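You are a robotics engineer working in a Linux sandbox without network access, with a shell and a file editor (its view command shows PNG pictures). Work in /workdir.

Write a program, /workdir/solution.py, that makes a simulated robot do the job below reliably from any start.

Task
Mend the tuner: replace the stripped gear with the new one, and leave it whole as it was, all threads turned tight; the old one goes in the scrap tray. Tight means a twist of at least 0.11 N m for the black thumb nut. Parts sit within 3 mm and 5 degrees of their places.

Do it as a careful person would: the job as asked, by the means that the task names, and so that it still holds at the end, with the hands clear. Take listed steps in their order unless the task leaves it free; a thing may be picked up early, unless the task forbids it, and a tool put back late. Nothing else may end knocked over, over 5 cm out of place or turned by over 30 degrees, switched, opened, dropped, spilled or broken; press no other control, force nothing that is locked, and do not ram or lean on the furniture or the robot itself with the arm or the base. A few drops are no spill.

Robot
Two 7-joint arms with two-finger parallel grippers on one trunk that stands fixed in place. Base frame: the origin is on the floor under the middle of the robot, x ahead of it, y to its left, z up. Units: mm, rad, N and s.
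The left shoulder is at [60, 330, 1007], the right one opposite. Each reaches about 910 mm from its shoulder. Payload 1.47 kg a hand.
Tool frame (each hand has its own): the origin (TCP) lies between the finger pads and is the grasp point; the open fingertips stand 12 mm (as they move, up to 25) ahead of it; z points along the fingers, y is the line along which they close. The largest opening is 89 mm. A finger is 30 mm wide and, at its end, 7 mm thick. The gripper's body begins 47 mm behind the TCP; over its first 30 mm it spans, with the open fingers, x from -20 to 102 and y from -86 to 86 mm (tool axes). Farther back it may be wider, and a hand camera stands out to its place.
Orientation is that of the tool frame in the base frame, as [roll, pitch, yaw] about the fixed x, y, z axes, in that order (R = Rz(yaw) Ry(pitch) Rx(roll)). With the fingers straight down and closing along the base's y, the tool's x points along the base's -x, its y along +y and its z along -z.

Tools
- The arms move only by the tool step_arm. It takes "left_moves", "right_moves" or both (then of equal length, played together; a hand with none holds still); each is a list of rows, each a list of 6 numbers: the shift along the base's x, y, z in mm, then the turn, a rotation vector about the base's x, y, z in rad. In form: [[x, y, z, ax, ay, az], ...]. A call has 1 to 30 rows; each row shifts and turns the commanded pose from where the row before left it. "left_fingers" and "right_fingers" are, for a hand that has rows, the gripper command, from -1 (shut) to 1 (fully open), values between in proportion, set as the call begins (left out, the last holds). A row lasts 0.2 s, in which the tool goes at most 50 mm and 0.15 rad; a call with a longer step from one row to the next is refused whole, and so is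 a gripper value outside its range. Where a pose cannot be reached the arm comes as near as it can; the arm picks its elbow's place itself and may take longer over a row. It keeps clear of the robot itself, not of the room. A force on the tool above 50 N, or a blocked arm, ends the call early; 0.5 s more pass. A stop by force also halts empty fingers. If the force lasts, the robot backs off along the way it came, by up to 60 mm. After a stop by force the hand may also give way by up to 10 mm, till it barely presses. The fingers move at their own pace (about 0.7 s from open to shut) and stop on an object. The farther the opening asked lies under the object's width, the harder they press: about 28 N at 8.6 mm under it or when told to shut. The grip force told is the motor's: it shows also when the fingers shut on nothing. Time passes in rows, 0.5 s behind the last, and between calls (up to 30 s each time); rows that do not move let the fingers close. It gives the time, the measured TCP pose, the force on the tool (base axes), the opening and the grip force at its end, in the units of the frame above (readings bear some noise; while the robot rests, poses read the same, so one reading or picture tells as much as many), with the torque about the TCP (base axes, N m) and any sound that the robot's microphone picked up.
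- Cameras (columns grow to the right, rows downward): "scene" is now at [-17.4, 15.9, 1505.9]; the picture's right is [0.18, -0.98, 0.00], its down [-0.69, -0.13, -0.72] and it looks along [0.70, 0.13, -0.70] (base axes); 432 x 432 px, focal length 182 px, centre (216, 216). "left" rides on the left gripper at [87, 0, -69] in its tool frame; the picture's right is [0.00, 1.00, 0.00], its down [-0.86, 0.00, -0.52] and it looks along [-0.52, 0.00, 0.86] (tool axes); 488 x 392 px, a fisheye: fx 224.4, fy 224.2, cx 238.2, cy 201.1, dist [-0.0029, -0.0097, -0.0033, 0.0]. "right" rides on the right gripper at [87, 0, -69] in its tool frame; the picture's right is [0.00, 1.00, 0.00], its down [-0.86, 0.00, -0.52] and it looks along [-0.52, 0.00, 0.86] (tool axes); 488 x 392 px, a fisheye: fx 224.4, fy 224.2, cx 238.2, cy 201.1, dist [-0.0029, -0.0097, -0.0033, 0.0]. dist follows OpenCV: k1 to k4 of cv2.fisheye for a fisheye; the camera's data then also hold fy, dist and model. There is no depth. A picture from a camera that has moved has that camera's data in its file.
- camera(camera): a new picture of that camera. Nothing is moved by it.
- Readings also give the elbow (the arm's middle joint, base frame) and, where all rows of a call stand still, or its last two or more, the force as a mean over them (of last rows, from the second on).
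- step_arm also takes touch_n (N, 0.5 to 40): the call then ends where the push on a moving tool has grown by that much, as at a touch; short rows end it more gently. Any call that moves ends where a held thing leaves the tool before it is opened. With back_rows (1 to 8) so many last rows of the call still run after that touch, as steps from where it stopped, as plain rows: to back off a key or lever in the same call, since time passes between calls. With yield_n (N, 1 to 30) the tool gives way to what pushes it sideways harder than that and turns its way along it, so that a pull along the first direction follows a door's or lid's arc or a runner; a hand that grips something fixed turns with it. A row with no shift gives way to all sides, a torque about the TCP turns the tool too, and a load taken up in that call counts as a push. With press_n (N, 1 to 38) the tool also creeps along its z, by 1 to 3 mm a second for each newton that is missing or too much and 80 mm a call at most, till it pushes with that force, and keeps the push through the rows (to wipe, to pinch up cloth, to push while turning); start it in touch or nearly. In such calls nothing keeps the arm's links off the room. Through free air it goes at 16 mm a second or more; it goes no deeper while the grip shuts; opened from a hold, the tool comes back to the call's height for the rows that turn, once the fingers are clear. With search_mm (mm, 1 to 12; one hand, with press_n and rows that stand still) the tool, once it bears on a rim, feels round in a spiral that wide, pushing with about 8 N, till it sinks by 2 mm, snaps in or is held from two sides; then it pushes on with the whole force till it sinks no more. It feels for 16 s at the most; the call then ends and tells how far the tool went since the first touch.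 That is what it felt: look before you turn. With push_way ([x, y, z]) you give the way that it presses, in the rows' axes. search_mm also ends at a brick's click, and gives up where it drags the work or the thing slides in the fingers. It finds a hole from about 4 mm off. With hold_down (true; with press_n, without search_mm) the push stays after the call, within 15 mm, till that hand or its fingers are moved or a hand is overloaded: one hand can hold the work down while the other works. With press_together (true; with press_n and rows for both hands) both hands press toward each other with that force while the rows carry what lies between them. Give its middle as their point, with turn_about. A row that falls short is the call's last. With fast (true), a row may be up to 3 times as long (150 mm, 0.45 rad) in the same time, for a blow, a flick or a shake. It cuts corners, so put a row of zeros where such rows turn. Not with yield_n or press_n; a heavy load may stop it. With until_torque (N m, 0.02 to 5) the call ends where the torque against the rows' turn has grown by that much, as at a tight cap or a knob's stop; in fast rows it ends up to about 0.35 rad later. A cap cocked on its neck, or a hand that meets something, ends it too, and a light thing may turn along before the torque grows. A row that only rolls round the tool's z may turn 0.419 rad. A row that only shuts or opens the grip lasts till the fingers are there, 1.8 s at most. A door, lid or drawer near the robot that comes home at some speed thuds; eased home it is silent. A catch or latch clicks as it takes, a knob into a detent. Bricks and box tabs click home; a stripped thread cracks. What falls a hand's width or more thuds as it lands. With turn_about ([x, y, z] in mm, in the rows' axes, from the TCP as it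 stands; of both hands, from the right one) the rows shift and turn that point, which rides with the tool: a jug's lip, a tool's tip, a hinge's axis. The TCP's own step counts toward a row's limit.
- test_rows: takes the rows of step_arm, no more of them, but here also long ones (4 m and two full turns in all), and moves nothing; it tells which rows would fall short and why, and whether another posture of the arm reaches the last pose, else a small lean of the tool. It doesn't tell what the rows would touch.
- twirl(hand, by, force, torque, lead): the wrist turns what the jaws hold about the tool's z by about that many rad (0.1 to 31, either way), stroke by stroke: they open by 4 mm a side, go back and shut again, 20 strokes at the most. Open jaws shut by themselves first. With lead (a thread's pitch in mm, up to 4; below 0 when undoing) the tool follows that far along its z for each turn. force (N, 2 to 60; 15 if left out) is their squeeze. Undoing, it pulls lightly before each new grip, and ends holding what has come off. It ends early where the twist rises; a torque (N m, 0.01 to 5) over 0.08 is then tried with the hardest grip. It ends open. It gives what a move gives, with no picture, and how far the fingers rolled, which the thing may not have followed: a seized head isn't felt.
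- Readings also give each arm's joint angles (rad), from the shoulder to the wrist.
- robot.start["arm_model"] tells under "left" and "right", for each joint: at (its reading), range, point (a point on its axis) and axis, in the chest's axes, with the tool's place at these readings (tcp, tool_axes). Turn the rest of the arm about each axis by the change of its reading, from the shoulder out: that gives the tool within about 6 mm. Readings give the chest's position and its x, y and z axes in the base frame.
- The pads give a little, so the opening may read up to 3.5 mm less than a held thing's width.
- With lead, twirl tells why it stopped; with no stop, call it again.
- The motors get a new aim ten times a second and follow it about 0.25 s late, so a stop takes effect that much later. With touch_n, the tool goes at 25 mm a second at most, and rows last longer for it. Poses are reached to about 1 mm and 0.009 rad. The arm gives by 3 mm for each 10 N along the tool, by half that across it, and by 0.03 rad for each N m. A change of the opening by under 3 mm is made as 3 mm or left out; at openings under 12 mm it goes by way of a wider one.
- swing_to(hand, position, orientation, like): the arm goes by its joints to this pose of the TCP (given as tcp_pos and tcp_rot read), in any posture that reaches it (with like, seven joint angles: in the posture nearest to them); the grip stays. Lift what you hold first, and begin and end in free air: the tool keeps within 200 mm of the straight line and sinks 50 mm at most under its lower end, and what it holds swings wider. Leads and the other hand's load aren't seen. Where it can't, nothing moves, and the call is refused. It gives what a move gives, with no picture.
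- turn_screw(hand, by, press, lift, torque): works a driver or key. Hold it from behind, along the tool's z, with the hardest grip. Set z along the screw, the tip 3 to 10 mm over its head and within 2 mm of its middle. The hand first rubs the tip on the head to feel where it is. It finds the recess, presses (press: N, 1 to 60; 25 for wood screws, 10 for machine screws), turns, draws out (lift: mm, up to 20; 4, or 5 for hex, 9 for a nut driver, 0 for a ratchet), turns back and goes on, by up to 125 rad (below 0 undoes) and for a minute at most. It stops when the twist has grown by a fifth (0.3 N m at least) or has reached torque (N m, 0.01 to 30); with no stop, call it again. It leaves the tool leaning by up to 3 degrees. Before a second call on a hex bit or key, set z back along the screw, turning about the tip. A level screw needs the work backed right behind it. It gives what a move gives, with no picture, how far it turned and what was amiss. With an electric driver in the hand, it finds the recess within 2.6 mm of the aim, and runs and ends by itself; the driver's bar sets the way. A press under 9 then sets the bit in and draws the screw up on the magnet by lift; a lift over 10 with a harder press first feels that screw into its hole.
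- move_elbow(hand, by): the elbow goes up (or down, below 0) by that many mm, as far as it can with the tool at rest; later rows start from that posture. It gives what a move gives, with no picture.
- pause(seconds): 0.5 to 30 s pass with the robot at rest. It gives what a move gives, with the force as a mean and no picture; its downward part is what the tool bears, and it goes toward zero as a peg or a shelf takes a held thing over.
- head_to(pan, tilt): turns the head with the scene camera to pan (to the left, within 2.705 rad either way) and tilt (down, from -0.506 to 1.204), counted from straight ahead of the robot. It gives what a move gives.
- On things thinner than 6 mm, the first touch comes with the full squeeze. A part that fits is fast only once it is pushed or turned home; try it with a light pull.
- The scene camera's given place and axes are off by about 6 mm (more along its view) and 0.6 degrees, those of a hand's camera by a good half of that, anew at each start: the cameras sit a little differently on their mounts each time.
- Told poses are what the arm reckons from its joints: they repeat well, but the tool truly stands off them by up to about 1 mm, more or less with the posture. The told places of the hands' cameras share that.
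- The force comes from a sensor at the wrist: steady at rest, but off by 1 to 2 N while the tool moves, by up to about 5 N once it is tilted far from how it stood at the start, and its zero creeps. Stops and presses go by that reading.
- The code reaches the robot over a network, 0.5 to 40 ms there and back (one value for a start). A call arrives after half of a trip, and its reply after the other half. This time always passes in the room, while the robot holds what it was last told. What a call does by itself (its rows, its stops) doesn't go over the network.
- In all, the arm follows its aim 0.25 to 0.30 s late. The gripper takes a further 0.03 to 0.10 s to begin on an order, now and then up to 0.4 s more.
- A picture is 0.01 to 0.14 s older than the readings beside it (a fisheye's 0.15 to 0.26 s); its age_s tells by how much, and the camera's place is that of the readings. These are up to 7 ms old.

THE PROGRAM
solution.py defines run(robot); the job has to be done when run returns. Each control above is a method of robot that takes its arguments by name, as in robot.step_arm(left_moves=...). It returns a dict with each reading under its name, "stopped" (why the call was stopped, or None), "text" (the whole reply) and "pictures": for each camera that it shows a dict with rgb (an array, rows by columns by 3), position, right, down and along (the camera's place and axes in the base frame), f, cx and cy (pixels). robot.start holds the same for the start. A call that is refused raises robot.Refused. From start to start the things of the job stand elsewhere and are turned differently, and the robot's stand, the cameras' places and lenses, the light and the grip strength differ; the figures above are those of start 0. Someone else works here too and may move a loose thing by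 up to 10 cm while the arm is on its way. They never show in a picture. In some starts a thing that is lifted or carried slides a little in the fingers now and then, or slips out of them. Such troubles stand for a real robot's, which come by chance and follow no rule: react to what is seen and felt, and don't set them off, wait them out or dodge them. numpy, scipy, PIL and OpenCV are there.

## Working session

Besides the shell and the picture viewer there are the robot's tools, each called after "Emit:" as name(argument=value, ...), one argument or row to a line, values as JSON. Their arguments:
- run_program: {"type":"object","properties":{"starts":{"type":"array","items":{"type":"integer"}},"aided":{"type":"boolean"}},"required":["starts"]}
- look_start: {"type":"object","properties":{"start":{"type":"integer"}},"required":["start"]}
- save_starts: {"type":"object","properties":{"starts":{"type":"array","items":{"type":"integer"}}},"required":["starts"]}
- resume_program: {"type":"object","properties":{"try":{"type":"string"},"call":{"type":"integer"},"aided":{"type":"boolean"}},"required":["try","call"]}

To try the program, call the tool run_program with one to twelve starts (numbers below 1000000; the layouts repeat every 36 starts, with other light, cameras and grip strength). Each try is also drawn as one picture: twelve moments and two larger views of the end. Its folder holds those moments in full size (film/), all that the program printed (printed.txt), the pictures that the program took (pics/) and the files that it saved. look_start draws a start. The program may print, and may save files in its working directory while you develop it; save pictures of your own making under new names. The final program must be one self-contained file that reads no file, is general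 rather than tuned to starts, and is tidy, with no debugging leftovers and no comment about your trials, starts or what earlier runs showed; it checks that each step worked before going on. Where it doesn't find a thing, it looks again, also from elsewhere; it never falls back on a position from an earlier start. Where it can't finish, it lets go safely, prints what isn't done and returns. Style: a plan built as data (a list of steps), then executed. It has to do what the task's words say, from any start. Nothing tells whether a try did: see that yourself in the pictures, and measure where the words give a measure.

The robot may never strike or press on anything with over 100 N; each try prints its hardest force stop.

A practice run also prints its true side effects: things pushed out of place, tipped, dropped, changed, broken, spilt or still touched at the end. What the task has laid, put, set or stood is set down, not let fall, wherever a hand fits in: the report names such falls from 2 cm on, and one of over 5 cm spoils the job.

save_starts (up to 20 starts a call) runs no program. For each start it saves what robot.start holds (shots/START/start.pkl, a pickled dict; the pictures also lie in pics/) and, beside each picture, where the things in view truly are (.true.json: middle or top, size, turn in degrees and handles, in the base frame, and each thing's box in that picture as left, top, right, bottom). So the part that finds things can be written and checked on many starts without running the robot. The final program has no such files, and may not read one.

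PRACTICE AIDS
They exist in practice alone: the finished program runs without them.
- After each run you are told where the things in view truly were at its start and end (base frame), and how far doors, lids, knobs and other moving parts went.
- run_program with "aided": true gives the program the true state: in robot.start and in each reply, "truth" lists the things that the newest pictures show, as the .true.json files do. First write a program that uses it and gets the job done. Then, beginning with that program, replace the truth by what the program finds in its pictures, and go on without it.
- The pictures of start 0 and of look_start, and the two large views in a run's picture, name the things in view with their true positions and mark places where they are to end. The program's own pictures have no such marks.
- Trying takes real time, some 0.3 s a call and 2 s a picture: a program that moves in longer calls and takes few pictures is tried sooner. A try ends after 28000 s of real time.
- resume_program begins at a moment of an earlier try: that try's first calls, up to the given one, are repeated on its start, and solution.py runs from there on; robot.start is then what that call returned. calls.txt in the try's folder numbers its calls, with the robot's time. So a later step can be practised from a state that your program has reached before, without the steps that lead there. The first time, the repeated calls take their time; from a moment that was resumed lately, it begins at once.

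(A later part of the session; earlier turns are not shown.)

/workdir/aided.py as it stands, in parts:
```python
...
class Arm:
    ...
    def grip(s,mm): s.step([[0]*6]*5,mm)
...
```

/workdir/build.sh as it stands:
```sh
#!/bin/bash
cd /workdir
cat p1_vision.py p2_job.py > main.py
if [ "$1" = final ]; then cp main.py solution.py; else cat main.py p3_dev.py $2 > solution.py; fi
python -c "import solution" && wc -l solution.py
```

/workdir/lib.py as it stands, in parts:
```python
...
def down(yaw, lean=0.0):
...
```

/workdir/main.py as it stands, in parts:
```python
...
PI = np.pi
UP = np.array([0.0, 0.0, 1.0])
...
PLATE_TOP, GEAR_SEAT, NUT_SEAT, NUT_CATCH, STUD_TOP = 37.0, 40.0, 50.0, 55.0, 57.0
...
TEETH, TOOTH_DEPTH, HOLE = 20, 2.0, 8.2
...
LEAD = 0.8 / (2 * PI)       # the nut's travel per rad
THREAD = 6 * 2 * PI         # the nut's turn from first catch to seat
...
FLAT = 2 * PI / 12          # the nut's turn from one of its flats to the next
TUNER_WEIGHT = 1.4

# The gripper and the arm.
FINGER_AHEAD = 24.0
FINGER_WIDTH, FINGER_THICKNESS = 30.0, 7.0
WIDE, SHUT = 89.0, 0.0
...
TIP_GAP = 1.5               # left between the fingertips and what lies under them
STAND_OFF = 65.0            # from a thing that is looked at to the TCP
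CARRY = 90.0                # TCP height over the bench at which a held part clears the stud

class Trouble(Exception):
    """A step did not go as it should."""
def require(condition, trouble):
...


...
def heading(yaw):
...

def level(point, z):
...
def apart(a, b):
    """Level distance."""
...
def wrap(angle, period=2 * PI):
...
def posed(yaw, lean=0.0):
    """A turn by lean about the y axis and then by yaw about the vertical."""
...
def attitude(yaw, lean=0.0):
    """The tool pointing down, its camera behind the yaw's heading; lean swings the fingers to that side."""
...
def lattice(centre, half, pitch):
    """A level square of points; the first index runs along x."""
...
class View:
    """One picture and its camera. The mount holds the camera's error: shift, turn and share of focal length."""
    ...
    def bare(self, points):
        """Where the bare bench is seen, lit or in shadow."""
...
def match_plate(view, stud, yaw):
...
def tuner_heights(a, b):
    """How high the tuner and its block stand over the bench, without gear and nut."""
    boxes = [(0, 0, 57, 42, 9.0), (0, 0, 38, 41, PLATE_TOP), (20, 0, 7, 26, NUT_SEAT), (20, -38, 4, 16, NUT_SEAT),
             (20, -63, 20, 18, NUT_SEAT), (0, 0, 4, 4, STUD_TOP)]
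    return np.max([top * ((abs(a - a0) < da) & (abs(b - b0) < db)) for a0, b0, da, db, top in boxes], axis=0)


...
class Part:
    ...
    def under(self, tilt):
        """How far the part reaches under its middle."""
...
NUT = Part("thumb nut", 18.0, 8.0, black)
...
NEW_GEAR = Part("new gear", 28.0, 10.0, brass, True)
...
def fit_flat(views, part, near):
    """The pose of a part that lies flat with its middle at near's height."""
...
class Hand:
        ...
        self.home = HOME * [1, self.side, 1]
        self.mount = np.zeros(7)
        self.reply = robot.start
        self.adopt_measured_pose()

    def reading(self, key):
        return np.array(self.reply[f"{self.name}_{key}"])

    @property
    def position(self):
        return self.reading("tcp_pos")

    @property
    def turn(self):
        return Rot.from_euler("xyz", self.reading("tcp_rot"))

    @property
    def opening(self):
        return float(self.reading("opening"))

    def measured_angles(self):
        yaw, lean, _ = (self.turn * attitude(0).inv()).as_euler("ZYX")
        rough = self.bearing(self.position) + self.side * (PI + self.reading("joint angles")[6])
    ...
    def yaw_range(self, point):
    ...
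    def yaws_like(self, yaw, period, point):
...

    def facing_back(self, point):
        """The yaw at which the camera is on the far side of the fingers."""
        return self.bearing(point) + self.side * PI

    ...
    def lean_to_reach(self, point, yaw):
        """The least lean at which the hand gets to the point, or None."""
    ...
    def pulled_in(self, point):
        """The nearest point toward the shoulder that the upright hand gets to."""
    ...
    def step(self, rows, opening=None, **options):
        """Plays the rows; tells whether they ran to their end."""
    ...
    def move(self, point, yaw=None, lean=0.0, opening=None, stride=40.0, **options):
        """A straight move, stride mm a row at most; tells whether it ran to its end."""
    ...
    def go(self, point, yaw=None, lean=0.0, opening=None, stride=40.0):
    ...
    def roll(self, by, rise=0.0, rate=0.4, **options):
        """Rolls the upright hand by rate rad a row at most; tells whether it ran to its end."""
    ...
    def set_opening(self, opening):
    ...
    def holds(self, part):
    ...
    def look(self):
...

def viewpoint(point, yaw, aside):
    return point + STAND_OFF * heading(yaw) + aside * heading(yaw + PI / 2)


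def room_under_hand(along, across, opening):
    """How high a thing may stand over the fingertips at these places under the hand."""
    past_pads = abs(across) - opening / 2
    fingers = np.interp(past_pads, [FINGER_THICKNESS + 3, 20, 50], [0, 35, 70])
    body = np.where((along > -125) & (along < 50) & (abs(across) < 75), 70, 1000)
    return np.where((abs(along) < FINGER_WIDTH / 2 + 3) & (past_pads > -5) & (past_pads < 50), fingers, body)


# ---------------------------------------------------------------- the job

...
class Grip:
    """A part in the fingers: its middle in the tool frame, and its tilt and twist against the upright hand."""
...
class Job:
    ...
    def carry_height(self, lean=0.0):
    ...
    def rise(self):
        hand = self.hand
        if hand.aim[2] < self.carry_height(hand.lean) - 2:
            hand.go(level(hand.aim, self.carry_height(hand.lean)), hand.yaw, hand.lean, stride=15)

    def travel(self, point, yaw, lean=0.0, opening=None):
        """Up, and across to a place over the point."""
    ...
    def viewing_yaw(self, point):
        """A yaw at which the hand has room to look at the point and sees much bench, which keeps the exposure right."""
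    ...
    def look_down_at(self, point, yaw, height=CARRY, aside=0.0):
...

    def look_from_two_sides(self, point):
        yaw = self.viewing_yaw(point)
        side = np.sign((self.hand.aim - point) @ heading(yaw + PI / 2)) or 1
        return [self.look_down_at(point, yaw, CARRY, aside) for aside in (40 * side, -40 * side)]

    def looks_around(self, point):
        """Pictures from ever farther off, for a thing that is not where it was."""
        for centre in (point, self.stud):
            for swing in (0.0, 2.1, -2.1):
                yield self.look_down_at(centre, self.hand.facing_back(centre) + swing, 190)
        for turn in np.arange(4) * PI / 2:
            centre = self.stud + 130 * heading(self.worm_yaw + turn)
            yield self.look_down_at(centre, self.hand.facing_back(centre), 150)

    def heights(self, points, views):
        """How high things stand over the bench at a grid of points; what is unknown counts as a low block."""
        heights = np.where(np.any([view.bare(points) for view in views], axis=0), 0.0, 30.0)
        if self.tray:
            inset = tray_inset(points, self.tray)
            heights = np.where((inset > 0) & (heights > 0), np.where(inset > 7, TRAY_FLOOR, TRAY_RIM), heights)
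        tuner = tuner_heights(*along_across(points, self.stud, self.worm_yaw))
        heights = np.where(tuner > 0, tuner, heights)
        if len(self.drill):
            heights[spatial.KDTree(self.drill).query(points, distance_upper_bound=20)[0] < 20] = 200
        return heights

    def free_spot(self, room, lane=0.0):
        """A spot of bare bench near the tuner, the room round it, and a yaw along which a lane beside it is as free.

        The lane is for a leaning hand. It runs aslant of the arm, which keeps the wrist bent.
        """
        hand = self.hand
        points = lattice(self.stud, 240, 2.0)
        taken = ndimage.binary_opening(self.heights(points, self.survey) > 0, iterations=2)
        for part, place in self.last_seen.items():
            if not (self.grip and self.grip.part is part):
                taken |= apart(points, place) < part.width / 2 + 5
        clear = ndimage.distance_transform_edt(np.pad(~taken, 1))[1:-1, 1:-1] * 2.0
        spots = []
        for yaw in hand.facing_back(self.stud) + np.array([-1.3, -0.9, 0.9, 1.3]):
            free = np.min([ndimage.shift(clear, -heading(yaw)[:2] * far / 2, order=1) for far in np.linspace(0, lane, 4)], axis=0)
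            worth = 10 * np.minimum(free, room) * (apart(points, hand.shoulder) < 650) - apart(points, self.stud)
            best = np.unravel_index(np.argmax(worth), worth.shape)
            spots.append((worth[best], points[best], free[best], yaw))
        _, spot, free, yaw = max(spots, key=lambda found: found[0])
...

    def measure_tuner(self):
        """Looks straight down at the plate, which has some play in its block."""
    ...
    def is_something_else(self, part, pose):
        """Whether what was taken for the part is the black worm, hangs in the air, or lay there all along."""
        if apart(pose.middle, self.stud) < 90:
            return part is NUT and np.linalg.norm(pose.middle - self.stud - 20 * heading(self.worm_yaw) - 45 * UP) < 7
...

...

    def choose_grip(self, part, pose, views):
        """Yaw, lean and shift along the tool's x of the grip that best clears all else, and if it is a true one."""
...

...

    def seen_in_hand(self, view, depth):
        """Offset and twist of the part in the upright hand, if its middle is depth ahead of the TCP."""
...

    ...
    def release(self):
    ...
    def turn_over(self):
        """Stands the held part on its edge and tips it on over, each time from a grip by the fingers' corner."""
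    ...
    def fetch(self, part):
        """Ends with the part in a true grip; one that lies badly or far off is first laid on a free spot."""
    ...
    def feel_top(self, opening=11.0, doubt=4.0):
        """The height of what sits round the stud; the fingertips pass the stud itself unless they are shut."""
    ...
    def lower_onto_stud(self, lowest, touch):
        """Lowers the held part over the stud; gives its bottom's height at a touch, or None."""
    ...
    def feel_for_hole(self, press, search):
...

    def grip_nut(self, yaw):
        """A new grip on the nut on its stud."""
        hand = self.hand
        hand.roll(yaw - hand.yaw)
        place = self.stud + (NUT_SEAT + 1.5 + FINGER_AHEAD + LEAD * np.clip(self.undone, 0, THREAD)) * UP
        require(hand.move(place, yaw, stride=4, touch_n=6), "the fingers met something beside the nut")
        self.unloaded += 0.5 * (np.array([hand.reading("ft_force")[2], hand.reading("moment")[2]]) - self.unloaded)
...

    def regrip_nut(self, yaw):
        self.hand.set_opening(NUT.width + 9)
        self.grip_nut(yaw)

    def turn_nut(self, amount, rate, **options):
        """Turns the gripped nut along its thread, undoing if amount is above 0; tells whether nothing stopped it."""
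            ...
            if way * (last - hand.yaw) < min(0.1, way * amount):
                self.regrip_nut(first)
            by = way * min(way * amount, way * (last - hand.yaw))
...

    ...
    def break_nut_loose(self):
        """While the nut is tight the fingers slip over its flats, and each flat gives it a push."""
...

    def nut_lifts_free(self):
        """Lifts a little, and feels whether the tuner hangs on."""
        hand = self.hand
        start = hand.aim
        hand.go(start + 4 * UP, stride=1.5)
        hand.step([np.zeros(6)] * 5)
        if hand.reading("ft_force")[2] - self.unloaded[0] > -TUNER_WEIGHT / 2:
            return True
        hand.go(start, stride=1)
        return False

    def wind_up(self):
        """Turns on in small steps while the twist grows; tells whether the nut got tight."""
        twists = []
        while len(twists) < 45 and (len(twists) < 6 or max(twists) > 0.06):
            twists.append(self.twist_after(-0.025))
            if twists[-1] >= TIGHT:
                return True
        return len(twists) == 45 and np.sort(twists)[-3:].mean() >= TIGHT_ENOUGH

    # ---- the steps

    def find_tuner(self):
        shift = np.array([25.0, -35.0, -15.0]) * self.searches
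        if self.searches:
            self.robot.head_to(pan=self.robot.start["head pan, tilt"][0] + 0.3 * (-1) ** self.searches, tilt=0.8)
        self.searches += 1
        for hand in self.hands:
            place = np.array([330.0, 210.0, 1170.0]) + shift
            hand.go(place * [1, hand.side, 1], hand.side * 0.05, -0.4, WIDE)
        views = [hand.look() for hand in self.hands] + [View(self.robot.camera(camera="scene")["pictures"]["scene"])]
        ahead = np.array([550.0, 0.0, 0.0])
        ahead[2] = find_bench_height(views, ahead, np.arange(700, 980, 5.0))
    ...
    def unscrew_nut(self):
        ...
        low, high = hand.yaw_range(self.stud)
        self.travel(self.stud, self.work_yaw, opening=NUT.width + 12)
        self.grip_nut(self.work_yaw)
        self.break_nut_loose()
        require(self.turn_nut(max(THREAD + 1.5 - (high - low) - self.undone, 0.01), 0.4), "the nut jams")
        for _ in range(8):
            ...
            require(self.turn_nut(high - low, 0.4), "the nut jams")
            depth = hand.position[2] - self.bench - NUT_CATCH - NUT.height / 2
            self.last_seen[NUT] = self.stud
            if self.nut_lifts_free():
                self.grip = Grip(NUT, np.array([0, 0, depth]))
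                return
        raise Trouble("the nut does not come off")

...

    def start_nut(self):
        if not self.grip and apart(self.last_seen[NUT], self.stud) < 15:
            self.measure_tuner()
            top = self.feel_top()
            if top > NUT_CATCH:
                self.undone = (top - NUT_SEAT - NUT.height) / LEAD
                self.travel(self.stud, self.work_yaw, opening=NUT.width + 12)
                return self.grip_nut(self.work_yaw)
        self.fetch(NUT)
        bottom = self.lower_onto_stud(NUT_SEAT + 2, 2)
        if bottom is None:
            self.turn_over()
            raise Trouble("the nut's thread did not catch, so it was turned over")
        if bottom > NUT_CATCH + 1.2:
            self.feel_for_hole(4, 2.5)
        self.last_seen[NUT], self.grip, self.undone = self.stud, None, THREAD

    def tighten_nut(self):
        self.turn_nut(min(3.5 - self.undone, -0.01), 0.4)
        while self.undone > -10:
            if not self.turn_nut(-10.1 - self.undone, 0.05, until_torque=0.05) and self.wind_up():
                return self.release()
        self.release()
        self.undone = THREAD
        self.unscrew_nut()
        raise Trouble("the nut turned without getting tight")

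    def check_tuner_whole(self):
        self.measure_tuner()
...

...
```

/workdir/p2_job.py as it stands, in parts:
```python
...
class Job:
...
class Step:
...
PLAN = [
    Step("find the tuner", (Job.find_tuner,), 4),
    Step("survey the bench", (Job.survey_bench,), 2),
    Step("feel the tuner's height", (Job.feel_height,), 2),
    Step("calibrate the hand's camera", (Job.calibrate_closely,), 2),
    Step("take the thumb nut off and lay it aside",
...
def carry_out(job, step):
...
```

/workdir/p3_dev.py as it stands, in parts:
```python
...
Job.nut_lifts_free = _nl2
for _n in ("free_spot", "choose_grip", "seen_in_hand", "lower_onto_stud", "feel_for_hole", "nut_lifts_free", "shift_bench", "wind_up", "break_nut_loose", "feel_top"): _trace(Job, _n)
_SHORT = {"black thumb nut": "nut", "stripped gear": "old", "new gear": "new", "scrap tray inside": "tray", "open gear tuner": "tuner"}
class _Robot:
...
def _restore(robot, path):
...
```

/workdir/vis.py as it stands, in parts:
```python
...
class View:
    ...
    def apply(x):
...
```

```bash
cd /workdir && cp p2_job.py p2_job.bak30 && cp p1_vision.py p1_vision.bak30 && python - <<'E'
def sub(s, a, b):
    assert s.count(a) == 1, (s.count(a), a)
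    return s.replace(a, b)
v = open('p1_vision.py').read()
v = sub(v, '''TUNER_WEIGHT = 1.4
''', '''TUNER_WEIGHT = 1.4
BUTTON, BUTTON_RADIUS = (20, -63), 20   # from the stud: toward the worm and along it
UNKNOWN_HEIGHT = 30.0       # of whatever else is on the bench
''')
v = sub(v, '''CARRY = 90.0 ''', '''LOW_LEAN = 1.3              # at which the fingers pass under the tuner's button
CARRY = 90.0 ''')
v = sub(v, '(20, -63, 20, 18, NUT_SEAT)', '(*BUTTON, BUTTON_RADIUS, BUTTON_RADIUS - 2, NUT_SEAT)')
open('p1_vision.py', 'w').write(v)

s = open('p2_job.py').read()
s = sub(s, '''    def facing_back(self, point):''', '''    def yaw_near(self, yaw, point):
        middle = self.facing_back(point)
        return np.clip(middle + wrap(yaw - middle), *self.yaw_range(point))

    def facing_back(self, point):''')
s = sub(s, '''def viewpoint(point, yaw, aside):''', '''def grip_offset(part, tilt, lean, shift):
    """The part's middle in the tool frame, when the fingertips are just clear of what it lies on."""
    low_corner = shift * np.sin(lean) + FINGER_WIDTH / 2 * abs(np.sin(lean))
    depth = (part.under(tilt) - low_corner) / np.cos(lean) - TIP_GAP * np.cos(lean)
    return np.array([shift, 0, FINGER_AHEAD - min(depth, 8)])


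def viewpoint(point, yaw, aside):''')
s = sub(s, s[s.index('def room_under_hand'):s.index('# ---------------------------------------------------------------- the job')],
'''def intrusion(points, opening):
    """How far these points, given in the tool frame, stand inside the gripper."""
    x, y, z = points.T
    past_pads = abs(y) - opening / 2
    fingers = np.interp(past_pads, [FINGER_THICKNESS + 3, 20, 50], [0, 35, 70])
    body = np.where((x > -50) & (x < 125) & (abs(y) < 75), 70, 1000)
    room = np.where((abs(x) < FINGER_WIDTH / 2 + 3) & (past_pads > -5) & (past_pads < 50), fingers, body)
    return np.maximum(FINGER_AHEAD - z - room, 0)


''')
s = sub(s, '''    @property
    def work_yaw(self):''', '''    @property
    def button(self):
        """The point of the bench under the tuner's button."""
        return self.stud + posed(self.worm_yaw).apply([*BUTTON, 0])

    @property
    def work_yaw(self):''')
s = sub(s, '''        if hand.aim[2] < self.carry_height(hand.lean) - 2:
            hand.go(level(hand.aim, self.carry_height(hand.lean)), hand.yaw, hand.lean, stride=15)
''', '''        height = self.carry_height(hand.lean)
        if hand.aim[2] > height - 2:
            return
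        if hand.lean > LOW_LEAN - 0.1:
            hand.move(hand.aim - 55 * hand.turn.apply(UP), hand.yaw, hand.lean, stride=10)
        if not hand.move(level(hand.aim, height), hand.yaw, hand.lean, stride=15):
            hand.go(hand.pulled_in(level(hand.aim, height)), stride=15)
''')
s = sub(s, '''    def look_from_two_sides(self, point):
        yaw = self.viewing_yaw(point)
''', '''    def look_under_button(self, point):
        away = point - self.button + 20 * heading(self.worm_yaw - PI / 2)
        sides = np.arctan2(away[1], away[0]) + np.array([-0.55, 0.55])
        places = [point + 110 * heading(side) for side in sides]
        return [self.look_down_at(place, self.hand.yaw_near(side + PI, place)) for side, place in zip(sides, places)]

    def look_from_two_sides(self, point):
        if apart(point, self.button) < BUTTON_RADIUS + 22:
            return self.look_under_button(point)
        yaw = self.viewing_yaw(point)
''')
s = sub(s, '''                yield self.look_down_at(centre, self.hand.facing_back(centre) + swing, 190)
''', '''                yield self.look_down_at(centre, self.hand.facing_back(centre) + swing, 190)
        yield from self.look_under_button(self.button)
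''')
s = sub(s, '''        """How high things stand over the bench at a grid of points; what is unknown counts as a low block."""
        heights = np.where(np.any([view.bare(points) for view in views], axis=0), 0.0, 30.0)
''', '''        """How high things stand over the bench at a grid of points."""
        heights = np.where(np.any([view.bare(points) for view in views], axis=0), 0.0, UNKNOWN_HEIGHT)
''')
s = sub(s, '(apart(points, hand.shoulder) < 650)', '(apart(points, hand.shoulder) < 650 - 0.6 * lane)')
s = sub(s, '''        """Whether what was taken for the part is the black worm, hangs in the air, or lay there all along."""
''', '''        """Whether what was taken for the part is the black worm, rests on nothing, or lay there all along."""
        if pose.middle[2] < self.bench + part.under(pose.tilt) - 4:
            return True
''')
s = sub(s, s[s.index('    def choose_grip('):s.index('    def seen_in_hand(')],
'''    def obstacles(self, part, middle, views):
        """Points on top of the things round a part, and a second layer under those."""
        points = lattice(level(middle, self.bench), 140, 2.0)
        heights, off = self.heights(points, views), apart(points, middle)
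        counts = np.where(heights == UNKNOWN_HEIGHT, (off > part.width / 2 + 3) & (off < 50), heights > 0)
        return [points[counts] + share * heights[counts, None] * UP for share in (1.0, 0.8)]

    def lean_for(self, part, middle, yaw):
        """The lean at which the hand gets to a part with this yaw, or None."""
        if apart(middle, self.button) < BUTTON_RADIUS + part.width / 2 + 1 and middle[2] < self.bench + 20:
            return LOW_LEAN if 0.5 < abs(yaw - self.hand.facing_back(middle)) < 1.5 else None
        return self.hand.lean_to_reach(level(middle, self.carry_height(0.3)), yaw)

    def choose_grip(self, part, pose, views):
        """Yaw, lean and shift along the tool's x of the grip that best clears all else, and if it is a true one."""
        layers = self.obstacles(part, pose.middle, views)
        true_shift = self.gear_shift if part.toothed else 0.0
        grips = []
        for yaw in self.hand.yaws_like(pose.yaw, PI if pose.tilt else 2 * PI / TEETH, pose.middle):
            lean = self.lean_for(part, pose.middle, yaw)
            if lean is None:
                continue
            for shift in [-12.0 if lean > 1 else -9.0] if lean else [true_shift, 9.0, -9.0]:
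                square = not part.toothed or abs(wrap(yaw - pose.yaw, PI / 2)) < 0.01
                true = square and shift == true_shift and not lean and not pose.tilt
                to_tool, offset = attitude(yaw, lean).inv(), grip_offset(part, pose.tilt, lean, shift)
                inside = np.max([intrusion(to_tool.apply(layer - pose.middle) + offset, part.width + 14) for layer in layers], axis=0)
                clash = np.sqrt(np.minimum(inside, 10).sum() / 20)
                failures = sum(apart(place, pose.middle) < 5 and abs(wrap(yaw - other, PI)) < 0.4 for place, other in self.failed_grips)
                cost = clash + 3 * (not true) + 4 * failures + 10 * lean + 0.2 * abs(yaw - self.work_yaw)
                grips.append((cost, yaw, lean, shift, true))
        require(grips, f"the {part.name} is out of reach")
        return min(grips)[1:]

    def take(self, part, pose, yaw, lean, shift, true, look=True):
        """Comes at the part along the fingers, grips it and lifts it."""
        hand = self.hand
        turn, offset = attitude(yaw, lean), grip_offset(part, pose.tilt, lean, shift)
        place, back = pose.middle - turn.apply(offset), -turn.apply(UP)
        before = place + (part.under(pose.tilt) + 18 + 25 * lean) * back
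        self.failed_grips.append((pose.middle, yaw))
        self.travel(before, yaw, lean, part.width + 14)
        require(hand.move(before, yaw, lean, stride=5, touch_n=8), "the fingers met something on their way down")
        if look and not pose.tilt:
            again = fit_flat([hand.look()], part, pose.middle)
            require(again.fit > 0.35 and apart(again.middle, pose.middle) < 4, f"the {part.name} has moved")
            place = again.middle - turn.apply(offset)
        hand.move(place, yaw, lean, stride=5, touch_n=4)
        require((hand.position - place) @ back < 2.5 + 2 * lean, f"the fingers met something beside the {part.name}")
        hand.set_opening(SHUT)
        require(hand.holds(part), f"the fingers missed the {part.name}")
        self.failed_grips.pop()
        self.grip = Grip(part, offset, pose.tilt * np.cos(pose.yaw - yaw) - lean, 0.0, true)
        if true:
            self.grip.offset, self.grip.twist = self.seen_in_hand(hand.look(), hand.turn.inv().apply(pose.middle - hand.position)[2])
        self.rise()

''')
s = sub(s, '''    def grip_nut(self, yaw):
        """A new grip on the nut on its stud."""
        hand = self.hand
        hand.roll(yaw - hand.yaw)
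        place = self.stud + (NUT_SEAT + 1.5 + FINGER_AHEAD + LEAD * np.clip(self.undone, 0, THREAD)) * UP
''', '''    def nut_bottom(self):
        """The height over the bench at which the turns so far have left the nut."""
        return NUT_SEAT + LEAD * np.clip(self.undone, 0, THREAD)

    def grip_nut(self, yaw):
        """A new grip on the nut on its stud."""
        hand = self.hand
        if hand.aim[2] > self.carry_height() - 2:
            self.travel(self.stud, yaw, opening=NUT.width + 12)
        else:
            hand.set_opening(NUT.width + 9)
            hand.roll(yaw - hand.yaw)
        place = self.stud + (self.nut_bottom() + TIP_GAP + FINGER_AHEAD) * UP
''')
s = sub(s, '''    def regrip_nut(self, yaw):
        self.hand.set_opening(NUT.width + 9)
        self.grip_nut(yaw)

''', '')
s = s.replace('self.regrip_nut(', 'self.grip_nut(')
s = sub(s, s[s.index('    def nut_lifts_free('):s.index('    def wind_up(')],
'''    def nut_lifts_free(self):
        """Lifts the gripped nut a little, and puts it back if the tuner hangs on."""
        hand = self.hand
        start, depth = hand.aim, hand.position[2] - self.bench - self.nut_bottom() - NUT.height / 2
        self.last_seen[NUT] = self.stud
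        hand.go(start + 4 * UP, stride=1.5)
        hand.step([np.zeros(6)] * 5)
        if hand.reading("ft_force")[2] - self.unloaded[0] < -0.65 * TUNER_WEIGHT:
            hand.go(start, stride=1)
            return False
        self.grip, self.undone = Grip(NUT, np.array([0, 0, depth])), THREAD
        return True

    def nut_is_on_thread(self):
        """Looks and feels. A nut that is loose on the stud is lifted off, and turned over if it slid down."""
        view = self.measure_tuner()
        bottom = self.feel_top() - NUT.height
        pose = fit_flat([view], NUT, self.stud + (bottom + NUT.height / 2) * UP)
        if bottom < NUT_SEAT - 4 or pose.fit < 0.35 or apart(pose.middle, self.stud) > 3:
            return False
        too_high = bottom - self.nut_bottom()
        if abs(too_high) < 2:
            return True
        self.undone = (bottom - NUT_SEAT) / LEAD
        self.grip_nut(self.work_yaw)
        if not self.nut_lifts_free():
            return True
        if too_high < 0:
            self.turn_over()
        return False

''')
s = sub(s, '''        self.travel(self.stud, self.work_yaw, opening=NUT.width + 12)
        self.grip_nut(self.work_yaw)
        self.break_nut_loose()
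''', '''        self.grip_nut(self.work_yaw)
        self.break_nut_loose()
''')
s = sub(s, '''            depth = hand.position[2] - self.bench - NUT_CATCH - NUT.height / 2
            self.last_seen[NUT] = self.stud
            if self.nut_lifts_free():
                self.grip = Grip(NUT, np.array([0, 0, depth]))
                return
''', '''            if self.nut_lifts_free():
                return
''')
s = sub(s, s[s.index('    def start_nut('):s.index('    def check_tuner_whole(')],
'''    def start_nut(self):
        hand = self.hand
        if not self.grip and apart(self.last_seen[NUT], self.stud) < 15 and self.nut_is_on_thread():
            return
        self.fetch(NUT)
        bottom = self.lower_onto_stud(NUT_SEAT + 2, 2)
        if bottom is None:
            self.turn_over()
            raise Trouble("the nut slid down the stud, so it was turned over")
        if bottom > NUT_CATCH + 1.2:
            self.feel_for_hole(4, 2.5)
        self.undone = THREAD
        self.turn_nut(max(hand.yaw_range(self.stud)[0] - hand.yaw, -2.5), 0.4)
        self.release()
        require(self.nut_is_on_thread(), "the nut's thread did not catch")

    def tighten_nut(self):
        self.grip_nut(self.hand.yaw_range(self.stud)[1])
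        self.turn_nut(min(3.5 - self.undone, -0.01), 0.4)
        while self.undone > -10:
            if not self.turn_nut(-10.1 - self.undone, 0.05, until_torque=0.05) and self.wind_up():
                return self.release()
        self.undone = THREAD
        raise Trouble("the nut turned without getting tight")

''')
open('p2_job.py', 'w').write(s)
d = open('p3_dev.py').read()
d = d.replace('"free_spot", "choose_grip"', '"nut_is_on_thread", "free_spot", "choose_grip"')
open('p3_dev.py', 'w').write(d)
E
./build.sh dev && python - <<'E'
import sys; sys.path.insert(0,'/workdir')
import main as m, numpy as np, pickle, glob
for lean,shift in ((0,0),(0,-4.5),(0.3,-9),(0.9,-9),(1.05,-12),(1.3,-12)):
    turn=m.attitude(0.7,lean); part=m.NUT
    low=min(turn.apply([side*15-shift,0,0])[2] for side in(-1,1))
    depth=min((part.under(0)+low-1.5*np.cos(lean)**2)/np.cos(lean),8)
    print(lean,shift,24-depth,m.grip_offset(part,0,lean,shift))
res=[]
for f in sorted(glob.glob('/workdir/runs/02[5]*/v*.pkl')+glob.glob('/workdir/runs/030*/v*.pkl')):
    d=pickle.load(open(f,'rb'))
    if 'measure_tuner' not in d['who']: continue
    v=m.View(d['pic'],d['mount'],d['opening']); st,yaw,fit=m.match_plate(v,d['stud'],d['yaw'])
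    n=d['known'].get('nut'); on=n and n['centre'][2]>905 and m.apart(np.array(n['centre']),st)<4
    p=m.fit_flat([v],m.NUT,st+54.5*m.UP)
    res.append((bool(on),round(p.fit,2),round(float(m.apart(p.middle,st)),1)))
print(sorted(r[1:] for r in res if r[0])); print(sorted(r[1:] for r in res if not r[0]))
E
```

```text
1593 solution.py
0 0 21.5 [ 0.   0.  21.5]
0 -4.5 21.500000000000004 [-4.5  0.  21.5]
0.3 -9 23.102015825193803 [-9.          0.         23.10201583]
0.9 -9 26.058461015843832 [-9.          0.         26.05846102]
1.05 -12 21.93724955256805 [-12.           0.          21.93724955]
1.3 -12 20.254219078539048 [-12.           0.          20.25421908]
[(np.float64(0.36), 2.5), (np.float64(0.4), 2.3), (np.float64(0.41), 2.2), (np.float64(0.41), 2.3), (np.float64(0.42), 1.9), (np.float64(0.42), 2.0), (np.float64(0.43), 2.5), (np.float64(0.44), 1.6), (np.float64(0.44), 2.1), (np.float64(0.47), 1.8), (np.float64(0.48), 2.3), (np.float64(0.49), 2.2), (np.float64(0.84), 1.0), (np.float64(0.87), 0.7), (np.float64(0.89), 0.8), (np.float64(0.89), 0.8), (np.float64(0.89), 0.8), (np.float64(0.9), 0.7), (np.float64(0.9), 0.9), (np.float64(0.91), 0.5), (np.float64(0.91), 0.7), (np.float64(0.91), 0.9), (np.float64(0.92), 0.4), (np.float64(0.92), 0.7)]
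[(np.float64(0.19), 3.8), (np.float64(0.19), 5.3), (np.float64(0.2), 3.5), (np.float64(0.2), 4.6), (np.float64(0.21), 3.1), (np.float64(0.21), 3.1), (np.float64(0.21), 3.2), (np.float64(0.21), 5.1), (np.float64(0.22), 3.3), (np.float64(0.22), 3.4), (np.float64(0.22), 3.8), (np.float64(0.22), 5.6), (np.float64(0.23), 3.6), (np.float64(0.23), 4.8), (np.float64(0.23), 5.4), (np.float64(0.24), 3.0), (np.float64(0.24), 3.3), (np.float64(0.25), 5.2), (np.float64(0.25), 5.3), (np.float64(0.26), 4.4), (np.float64(0.26), 5.0), (np.float64(0.27), 3.1), (np.float64(0.27), 3.9), (np.float64(0.28), 5.1), (np.float64(0.29), 4.3), (np.float64(0.29), 4.4), (np.float64(0.29), 4.6), (np.float64(0.29), 5.6), (np.float64(0.3), 4.6), (np.float64(0.31), 1.8), (np.float64(0.31), 2.0), (np.float64(0.31), 5.2), (np.float64(0.31), 5.5), (np.float64(0.32), 3.2), (np.float64(0.32), 3.5), (np.float64(0.32), 5.1), (np.float64(0.33), 2.4), (np.float64(0.34), 1.9), (np.float64(0.34), 2.4), (np.float64(0.35), 2.1), (np.float64(0.35), 4.7), (np.float64(0.35), 5.0), (np.float64(0.37), 5.6), (np.float64(0.38), 2.4), (np.float64(0.38), 5.5)]
```

```bash
cd /workdir && sed -i 's/bottom < NUT_SEAT - 4 or pose.fit < 0.35/bottom < NUT_SEAT - 4 or pose.fit < 0.55/' p2_job.py && ls runs/030_start18/*.pk && cat > x4.py <<'E'

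def run(robot):
    r = _Robot(robot); import glob
    job = _restore(r, sorted(glob.glob("/workdir/runs/030_start18/state*.pk"))[1])
    job.last_seen[NUT] = np.array([605.6, 108.2, 864.0]); job.last_seen[NEW_GEAR] = np.array([570., -45, 865])
    for step in [Step("fetch nut", (Job.straighten_arm, lambda j: j.fetch(NUT), Job.lay_on_bench), 4)] + PLAN[6:]:
        if not carry_out(job, step): print("failed", step.what); break
E
./build.sh dev x4.py
```

```text
runs/030_start18/state041.pk
runs/030_start18/state105.pk
runs/030_start18/state115.pk
1600 solution.py
```

Emit:
resume_program(
  try="030_start18",
  call=239,
  aided=true,
)

```text
start 18: the program ran to its end; ended at 846 s after 253 calls; force stops 0; side effects: none; picture: runs/034_start18/film.png
truly, at the start (base frame, mm): new gear middle [645.0, -73.0, 865.0], turned 28.0 degrees; black thumb nut middle [636.0, 28.0, 914.0], turned -135.0 degrees; stripped gear middle [636.0, 28.0, 905.0], turned -135.0 degrees; scrap tray inside top [719.0, 139.0, 864.0], turned -138.0 degrees; open gear tuner middle [612.0, 40.0, 893.0], turned -135.0 degrees; maple chip middle [601.0, -262.0, 864.0], turned -158.0 degrees; drill feed lever middle [740.0, -303.0, 1306.0], turned to -0.0 degrees (shut 0.0, open 100.0)
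truly, at the end (base frame, mm): new gear middle [636.0, 29.0, 905.0], turned 43.0 degrees; black thumb nut middle [636.0, 29.0, 914.0], turned 103.0 degrees; stripped gear middle [719.0, 138.0, 869.0], turned 164.0 degrees; scrap tray inside top [719.0, 139.0, 864.0], turned -138.0 degrees; open gear tuner middle [612.0, 41.0, 893.0], turned -136.0 degrees; maple chip middle [601.0, -262.0, 864.0], turned -158.0 degrees
truly, parts that move: drill feed lever turns from 0 (shut) to 100 (open) degrees: -0 at the start, -0 to -0 on the way, -0 at the end; sander switch turns from -12 (shut) to 12 (open) degrees: -12 at the start, -12 to -12 on the way, -12 at the end; beige wood slides from 0 (shut) to 15 (open) mm: 0 at the start, 0 to 0 on the way, 0 at the end; beige wood slides from 0 (shut) to 4 (open) mm: 0 at the start, 0 to 0 on the way, 0 at the end; drill chuck turns from 0 (shut) to 360 (open) degrees: 0 at the start, 0 to 0 on the way, 0 at the end
fetch nut: the fingers met something beside the thumb nut
fetch nut: the thumb nut is nowhere to be seen
fetch nut: the part slipped out of the fingers
seat the new gear: the new gear lay upside down, so it was turned over
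```

```bash
cd /workdir && python dig.py runs/034_start18 "==== fetch" "==== seat" | cut -c1-230; python dig.py runs/034_start18 "==== screw" | cut -c1-200 | grep -v "fit_flat\|seen_in"
```

```text
 0.0 #0 ==== fetch nut
 392.1 #2 v1 look_down_at tcp [548.8 57.6 950.2] yaw 4.4 open 88.7 q [ 0.5 -0.0 0.0] {new: ([570, -45, 865], -145, 180), nut: ([571, 56, 864], -15, 0), old: ([719, 138, 869], 164, 0), tray: ([719, 139, 864], -138, None),
 405.5 find_part (v3, v4) thumb nut -> [569.75 55.6 864.2 ] yaw -0.9 fit 0.90]
 405.5 choose_grip thumb nut [569.75 55.6 864.2 ] yaw -0.9 fit 0.90] (v3, v4) -> (3.44, 1.30, -12.00, False)
 420.1 fit_flat (v5) thumb nut -> [569.19 54.12 864.2 ] yaw -1.2 fit 0.90]
 422.2 #14 STOP the force on the tool ([527.4, 42.3, 890.4], [-2.0, 1.7, 0.9], [-0.11, 0.03, -0.32])
 422.2 TROUBLE the fingers met something beside the thumb nut @ <lambda>/fetch/pick_up/take
 427.2 #17 ==== fetch nut
 430.6 SHORT [548.4 95.2 950.2 ] got [508.7 59.5 962.8] yaw 3.4 -> 5.2 got 4.2 lean 0.0 got 0.7 [ 0.9 1.1 -0.6 0.5 3.0 -1.6 -1.4] [ 246.1 114.1 1091.9]
 436.5 SHORT [524.7 54.6 950.2 ] got [514.1 57.7 955.4] yaw 4.2 -> 0.0 got 1.9 lean 0.0 got 0.3 [-0.2 1.4 1.9 1.4 1.6 -1.6 -3.0] [ 350.2 340.9 1072.2]
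 436.5 find_part (v6, v7) thumb nut -> [569.16 55.35 860.41] yaw 394.7 tilt 0.98 fit 0.58]
 436.5 find_part (v7, v6) thumb nut -> [554.01 34.77 950.01] yaw 328.9 tilt -1.24 fit 0.37]
 445.7 SHORT [625.5 109.1 950.2 ] got [557.1 105.6 950.3] yaw 4.7 -> 4.7 got 4.7 lean 0.0 got -0.0 [ 0.2 1.1 0.7 0.4 2.4 -1.6 -0.9] [ 316.9 216.1 1103.8]
 445.7 find_part (v8, v9) thumb nut -> [ 549.14 193.76 1011.68] yaw -64.0 tilt -1.47 fit 0.41]
 445.7 find_part (v8, v9) thumb nut -> [ 553.56 199.55 1008.62] yaw -117.5 tilt -0.63 fit 0.49]
 445.7 find_part (v9, v8) thumb nut -> [549.92 187. 995.71] yaw 312.1 tilt 1.19 fit 0.41]
 445.7 find_part (v9, v8) thumb nut -> [552.63 189.85 992.21] yaw -52.8 tilt 1.11 fit 0.40]
 445.7 find_part (v9, v8) thumb nut -> [ 549.45 198.45 1016.26] yaw -57.2 tilt -0.95 fit 0.41]
 452.5 SHORT [636.6 181.8 950.2 ] got [559.9 110.3 950.5] yaw 4.7 -> 4.9 got 4.7 lean 0.0 got -0.0 [ 0.2 1.1 0.7 0.4 2.4 -1.6 -0.9] [ 318. 216. 1101.1]
 453.3 SHORT [715. 197.9 950.2 ] got [561.9 112.9 950.1] yaw 4.7 -> 4.9 got 4.7 lean 0.0 got -0.0 [ 0.2 1.1 0.7 0.4 2.4 -1.6 -0.9] [ 319. 217.2 1100.1]
 453.3 find_part (v10, v11) thumb nut -> [644.08 247.13 864.2 ] yaw -0.0 fit 0.28]
 455.4 SHORT [570.8 8.0 950.2 ] got [560.1 107.3 948.9] yaw 4.7 -> 3.8 got 4.7 lean 0.0 got -0.0 [ 0.2 1.1 0.7 0.4 2.4 -1.6 -0.9] [ 318. 214.1 1099.1]
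 456.1 SHORT [622.5 -52.9 950.2 ] got [560.4 105.2 949.1] yaw 4.7 -> 3.8 got 4.6 lean 0.0 got -0.0 [ 0.2 1.1 0.7 0.4 2.4 -1.6 -0.9] [ 318.1 213.2 1100. ]
 458.8 SHORT [ 452.8 -103.6 950.2 ] got [527.2 44.2 949.9] yaw 4.6 -> 1.0 got 3.6 lean 0.0 got 0.0 [ 0.4 1.1 0.8 0.4 2.4 -1.6 -1.9 ] [ 301.1 184.4 1103. ]
 459.6 SHORT [ 522.5 -142.9 950.2 ] got [525.4 40.6 949.2] yaw 3.6 -> 1.0 got 3.5 lean 0.0 got 0.0 [ 0.4 1.1 0.8 0.4 2.4 -1.6 -1.9] [ 299.9 182. 1101.9]
 463.0 SHORT [656.5 167.7 950.2 ] got [587.9 189.3 949.1] yaw 4.4 -> 4.4 got 4.4 lean 0.0 got 0.0 [ 0.1 1.0 0.5 0.5 2.6 -1.6 -1.4] [ 331.2 262. 1109.1]
 463.0 find_part (v16, v17) thumb nut -> [ 613.49 273.04 1007.94] yaw -226.1 tilt -1.21 fit 0.65]
 463.0 find_part (v17, v16) thumb nut -> [612.34 270.12 985.05] yaw -479.7 tilt -0.78 fit 0.39]
 466.9 SHORT [592.8 84.8 950.2 ] got [586.5 181.1 948.5] yaw 4.4 -> 4.9 got 4.4 lean 0.0 got 0.0 [ 0.1 1.0 0.5 0.4 2.6 -1.6 -1.4 ] [ 331. 255.1 1105.2]
 468.6 find_part (v19, v18) thumb nut -> [510.1 116.49 864.2 ] yaw 0.7 fit 0.25]
 468.6 find_part (v19, v18) thumb nut -> [545.66 166.46 902.75] yaw -0.3 fit 0.18]
 468.6 find_part (v19, v18) thumb nut -> [538.81 139.55 852.62] yaw 6.6 fit 0.27]
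 473.0 SHORT [553.8 -16.6 950.2 ] got [525. 44.5 949.9] yaw 4.9 -> 3.8 got 4.5 lean 0.0 got 0.0 [ 0.4 1.0 0.6 0.4 2.6 -1.6 -1. ] [ 300. 184. 1104.1]
 473.8 SHORT [602.4 -80.1 950.2 ] got [524.7 43.5 949.6] yaw 4.5 -> 3.8 got 4.5 lean 0.0 got 0.0 [ 0.4 1.1 0.6 0.4 2.6 -1.6 -1.0] [ 300. 181.1 1101.1]
 474.8 SHORT [528.5 -93.9 950.2 ] got [523.8 41.1 949.2] yaw 4.5 -> 4.8 got 4.5 lean 0.0 got -0.0 [ 0.4 1.1 0.6 0.4 2.5 -1.6 -1.0] [ 299.1 178.1 1099. ]
 475.8 SHORT [ 448.8 -101.2 950.2 ] got [507.4 12.4 949.7] yaw 4.5 -> 4.8 got 4.6 lean 0.0 got -0.0 [ 0.5 1.1 0.6 0.4 2.5 -1.6 -0.9 ] [ 290. 167. 1101.9]
 478.7 SHORT [559.7 38.4 950.2 ] got [511.5 25.4 949.2] yaw 5.0 -> 5.0 got 5.0 lean 0.0 got 0.0 [ 0.4 1.1 0.6 0.4 2.5 -1.6 -0.5] [ 294.1 172. 1101.1]
 478.7 find_part (v24, v25) thumb nut -> [466.33 85.78 917.62] yaw -4.1 fit 0.21]
 478.7 find_part (v24, v25) thumb nut -> [521.19 120.33 864.2 ] yaw -0.6 fit 0.16]
 478.7 find_part (v24, v25) thumb nut -> [490.29 98.34 906.2 ] yaw 2.1 fit 0.20]
 478.7 find_part (v25, v24) thumb nut -> [493.68 84.56 864.2 ] yaw 0.8 fit 0.18]
 478.7 find_part (v25, v24) thumb nut -> [519.04 109.64 864.2 ] yaw -1.3 fit 0.16]
 478.7 TROUBLE the thumb nut is nowhere to be seen @ <lambda>/fetch/pick_up/find
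 486.4 SHORT [ 511.5 25.4 1020.2] got [510.4 26. 960.6] yaw 5.0 -> None got 5.0 lean 0.0 got -0.0 [ 0.4 1.0 0.6 0.4 2.5 -1.6 -0.5] [ 292.1 172.7 1106.8]
 495.9 #62 ==== fetch nut
 510.4 find_part (v26, v27) thumb nut -> [569.84 55.56 864.2 ] yaw -5.6 fit 0.89]
 510.4 choose_grip thumb nut [569.84 55.56 864.2 ] yaw -5.6 fit 0.89] (v26, v27) -> (2.10, 1.30, -12.00, False)
 521.2 fit_flat (v28) thumb nut -> [570.14 55.21 864.2 ] yaw 1.4 fit 0.89]
 536.6 #76 STOP the held thing left the tool; the commanded pose is now the measured one ([513.1, 13.5, 922.5], [-2.0, 1.8, 0.2], [-0.21, -0.21, -0.3])
 536.6 TROUBLE the part slipped out of the fingers @ <lambda>/fetch/lay_on_bench/set_down/go/_mv2/move/<genexpr>/step
 540.3 SHORT [ 512.9 13.4 1020.2 ] got [512.1 14.8 980.4] yaw 3.9 -> None got 3.9 lean 0.0 got 0.5 [ 0.8 1.0 0.2 0.4 2.4 -1.6 -1.4] [ 248.9 117.9 1098. ]
 549.3 #81 ==== fetch nut
 553.5 #83 v29 look_down_at tcp [475.3 -46.6 950.9] yaw 4.6 open 88.3 q [ 0.2 0.6 -0.2] {nut: ([497, 18, 864], 95, 0)}
 554.9 find_part (v29, v30) thumb nut -> [496.33 17.11 864.2 ] yaw 1.4 fit 0.87]
 554.9 choose_grip thumb nut [496.33 17.11 864.2 ] yaw 1.4 fit 0.87] (v29, v30) -> (3.79, 0.00, 0.00, True)
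 560.4 fit_flat (v31) thumb nut -> [496.31 16.58 864.2 ] yaw -0.6 fit 0.88]
 563.4 #91 v32 take tcp [495.8 15.6 886.6] yaw 3.7 open 18.0 q [-0.0 0.7 -0.3] HELD [ 1.7 -0.4 22.6 ] tilt 0 twist -32.7 {nut: ([497, 17, 864], 95, 0)}
 563.4 fit_flat (v32) thumb nut -> [496.22 15.9 864.2 ] yaw -5.1 fit 0.66]
 563.4 seen_in_hand v32 22.40 -> ([ 0.47 -0.06 22.4 ], -0.00)
 573.8 #96 STOP the force on the tool ([604.8, 108.7, 886.3], [0.5, 0.2, 1.1], [-0.05, 0.06, -0.01])
 710.2 #176 ==== screw the thumb nut on tight
 713.4 find_part (v52, v53) thumb nut -> [605.43 109.51 864.2 ] yaw -3.1 fit 0.87]
 713.4 choose_grip thumb nut [605.43 109.51 864.2 ] yaw -3.1 fit 0.87] (v52, v53) -> (4.03, 0.00, 0.00, True)
 721.3 #186 v55 take tcp [605. 109.3 885.9] yaw 4.0 open 17.7 q [ 0.2 0.1 -0.1 ] HELD [ 1.0 0.3 21.9] tilt 0 twist 43.7 {nut: ([606, 110, 864], 95, 0)}
 724.9 #189 v56 lower_onto_stud tcp [634.8 28. 950.4] yaw 3.9 open 17.7 q [ 0.3 0.2 -0.1] HELD [ 0.8 -0.5 22.4 ] tilt 0 twist 43.4 {nut: ([635, 29, 928], 89, 0)}
 729.3 #191 STOP the force on the tool ([634.5, 26.8, 940.6], [0.5, 0.3, 0.8], [-0.02, 0.04, -0.02])
 729.3 lower_onto_stud 52.0 2 -> 54.7
 738.3 #196 v57 measure_tuner tcp [578.3 -28.9 950.5] yaw 3.9 open 28.8 q [ 0.4 0.2 -0.1] {new: ([636, 28, 905], 45, 0), nut: ([636, 28, 918], -52, 0), tuner: ([612, 40, 893], -135, 0)}
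 738.3 match_plate -> ([634.47 27.18 860.2 ], -2.35, 0.36)
 741.9 #198 STOP the force on the tool ([637.7, 30.3, 947.7], [-0.1, 0.3, 1.0], [-0.01, 0.02, -0.02])
 743.0 feel_top -> 63.5
 743.0 nut_is_on_thread -> True
 823.2 #236 STOP the torque grew by the amount asked; the commanded pose is now the measured one ([635.8, 27.8, 934.7], [0.6, 1.7, 0.6], [-0.02, -0.02, -0.08])
   twists from 0.36 .04 .09 .11 .10 .14 .15 .16
 835.6 #247 v58 measure_tuner tcp [579. -29.3 951. ] yaw 3.9 open 29.4 q [ 0.4 0.1 -0.0] {new: ([636, 29, 905], 43, 0), nut: ([636, 29, 914], 103, 0), tuner: ([612, 41, 893], -136, 0)}
 835.6 match_plate -> ([635.15 27.28 860.2 ], -2.38, 0.35)
 839.8 #249 STOP the force on the tool ([639.0, 30.5, 942.9], [-0.1, 0.5, 1.0], [-0.07, -0.01, -0.02])
 841.0 feel_top -> 58.7
 841.0 #250 ==== take the hands away
```

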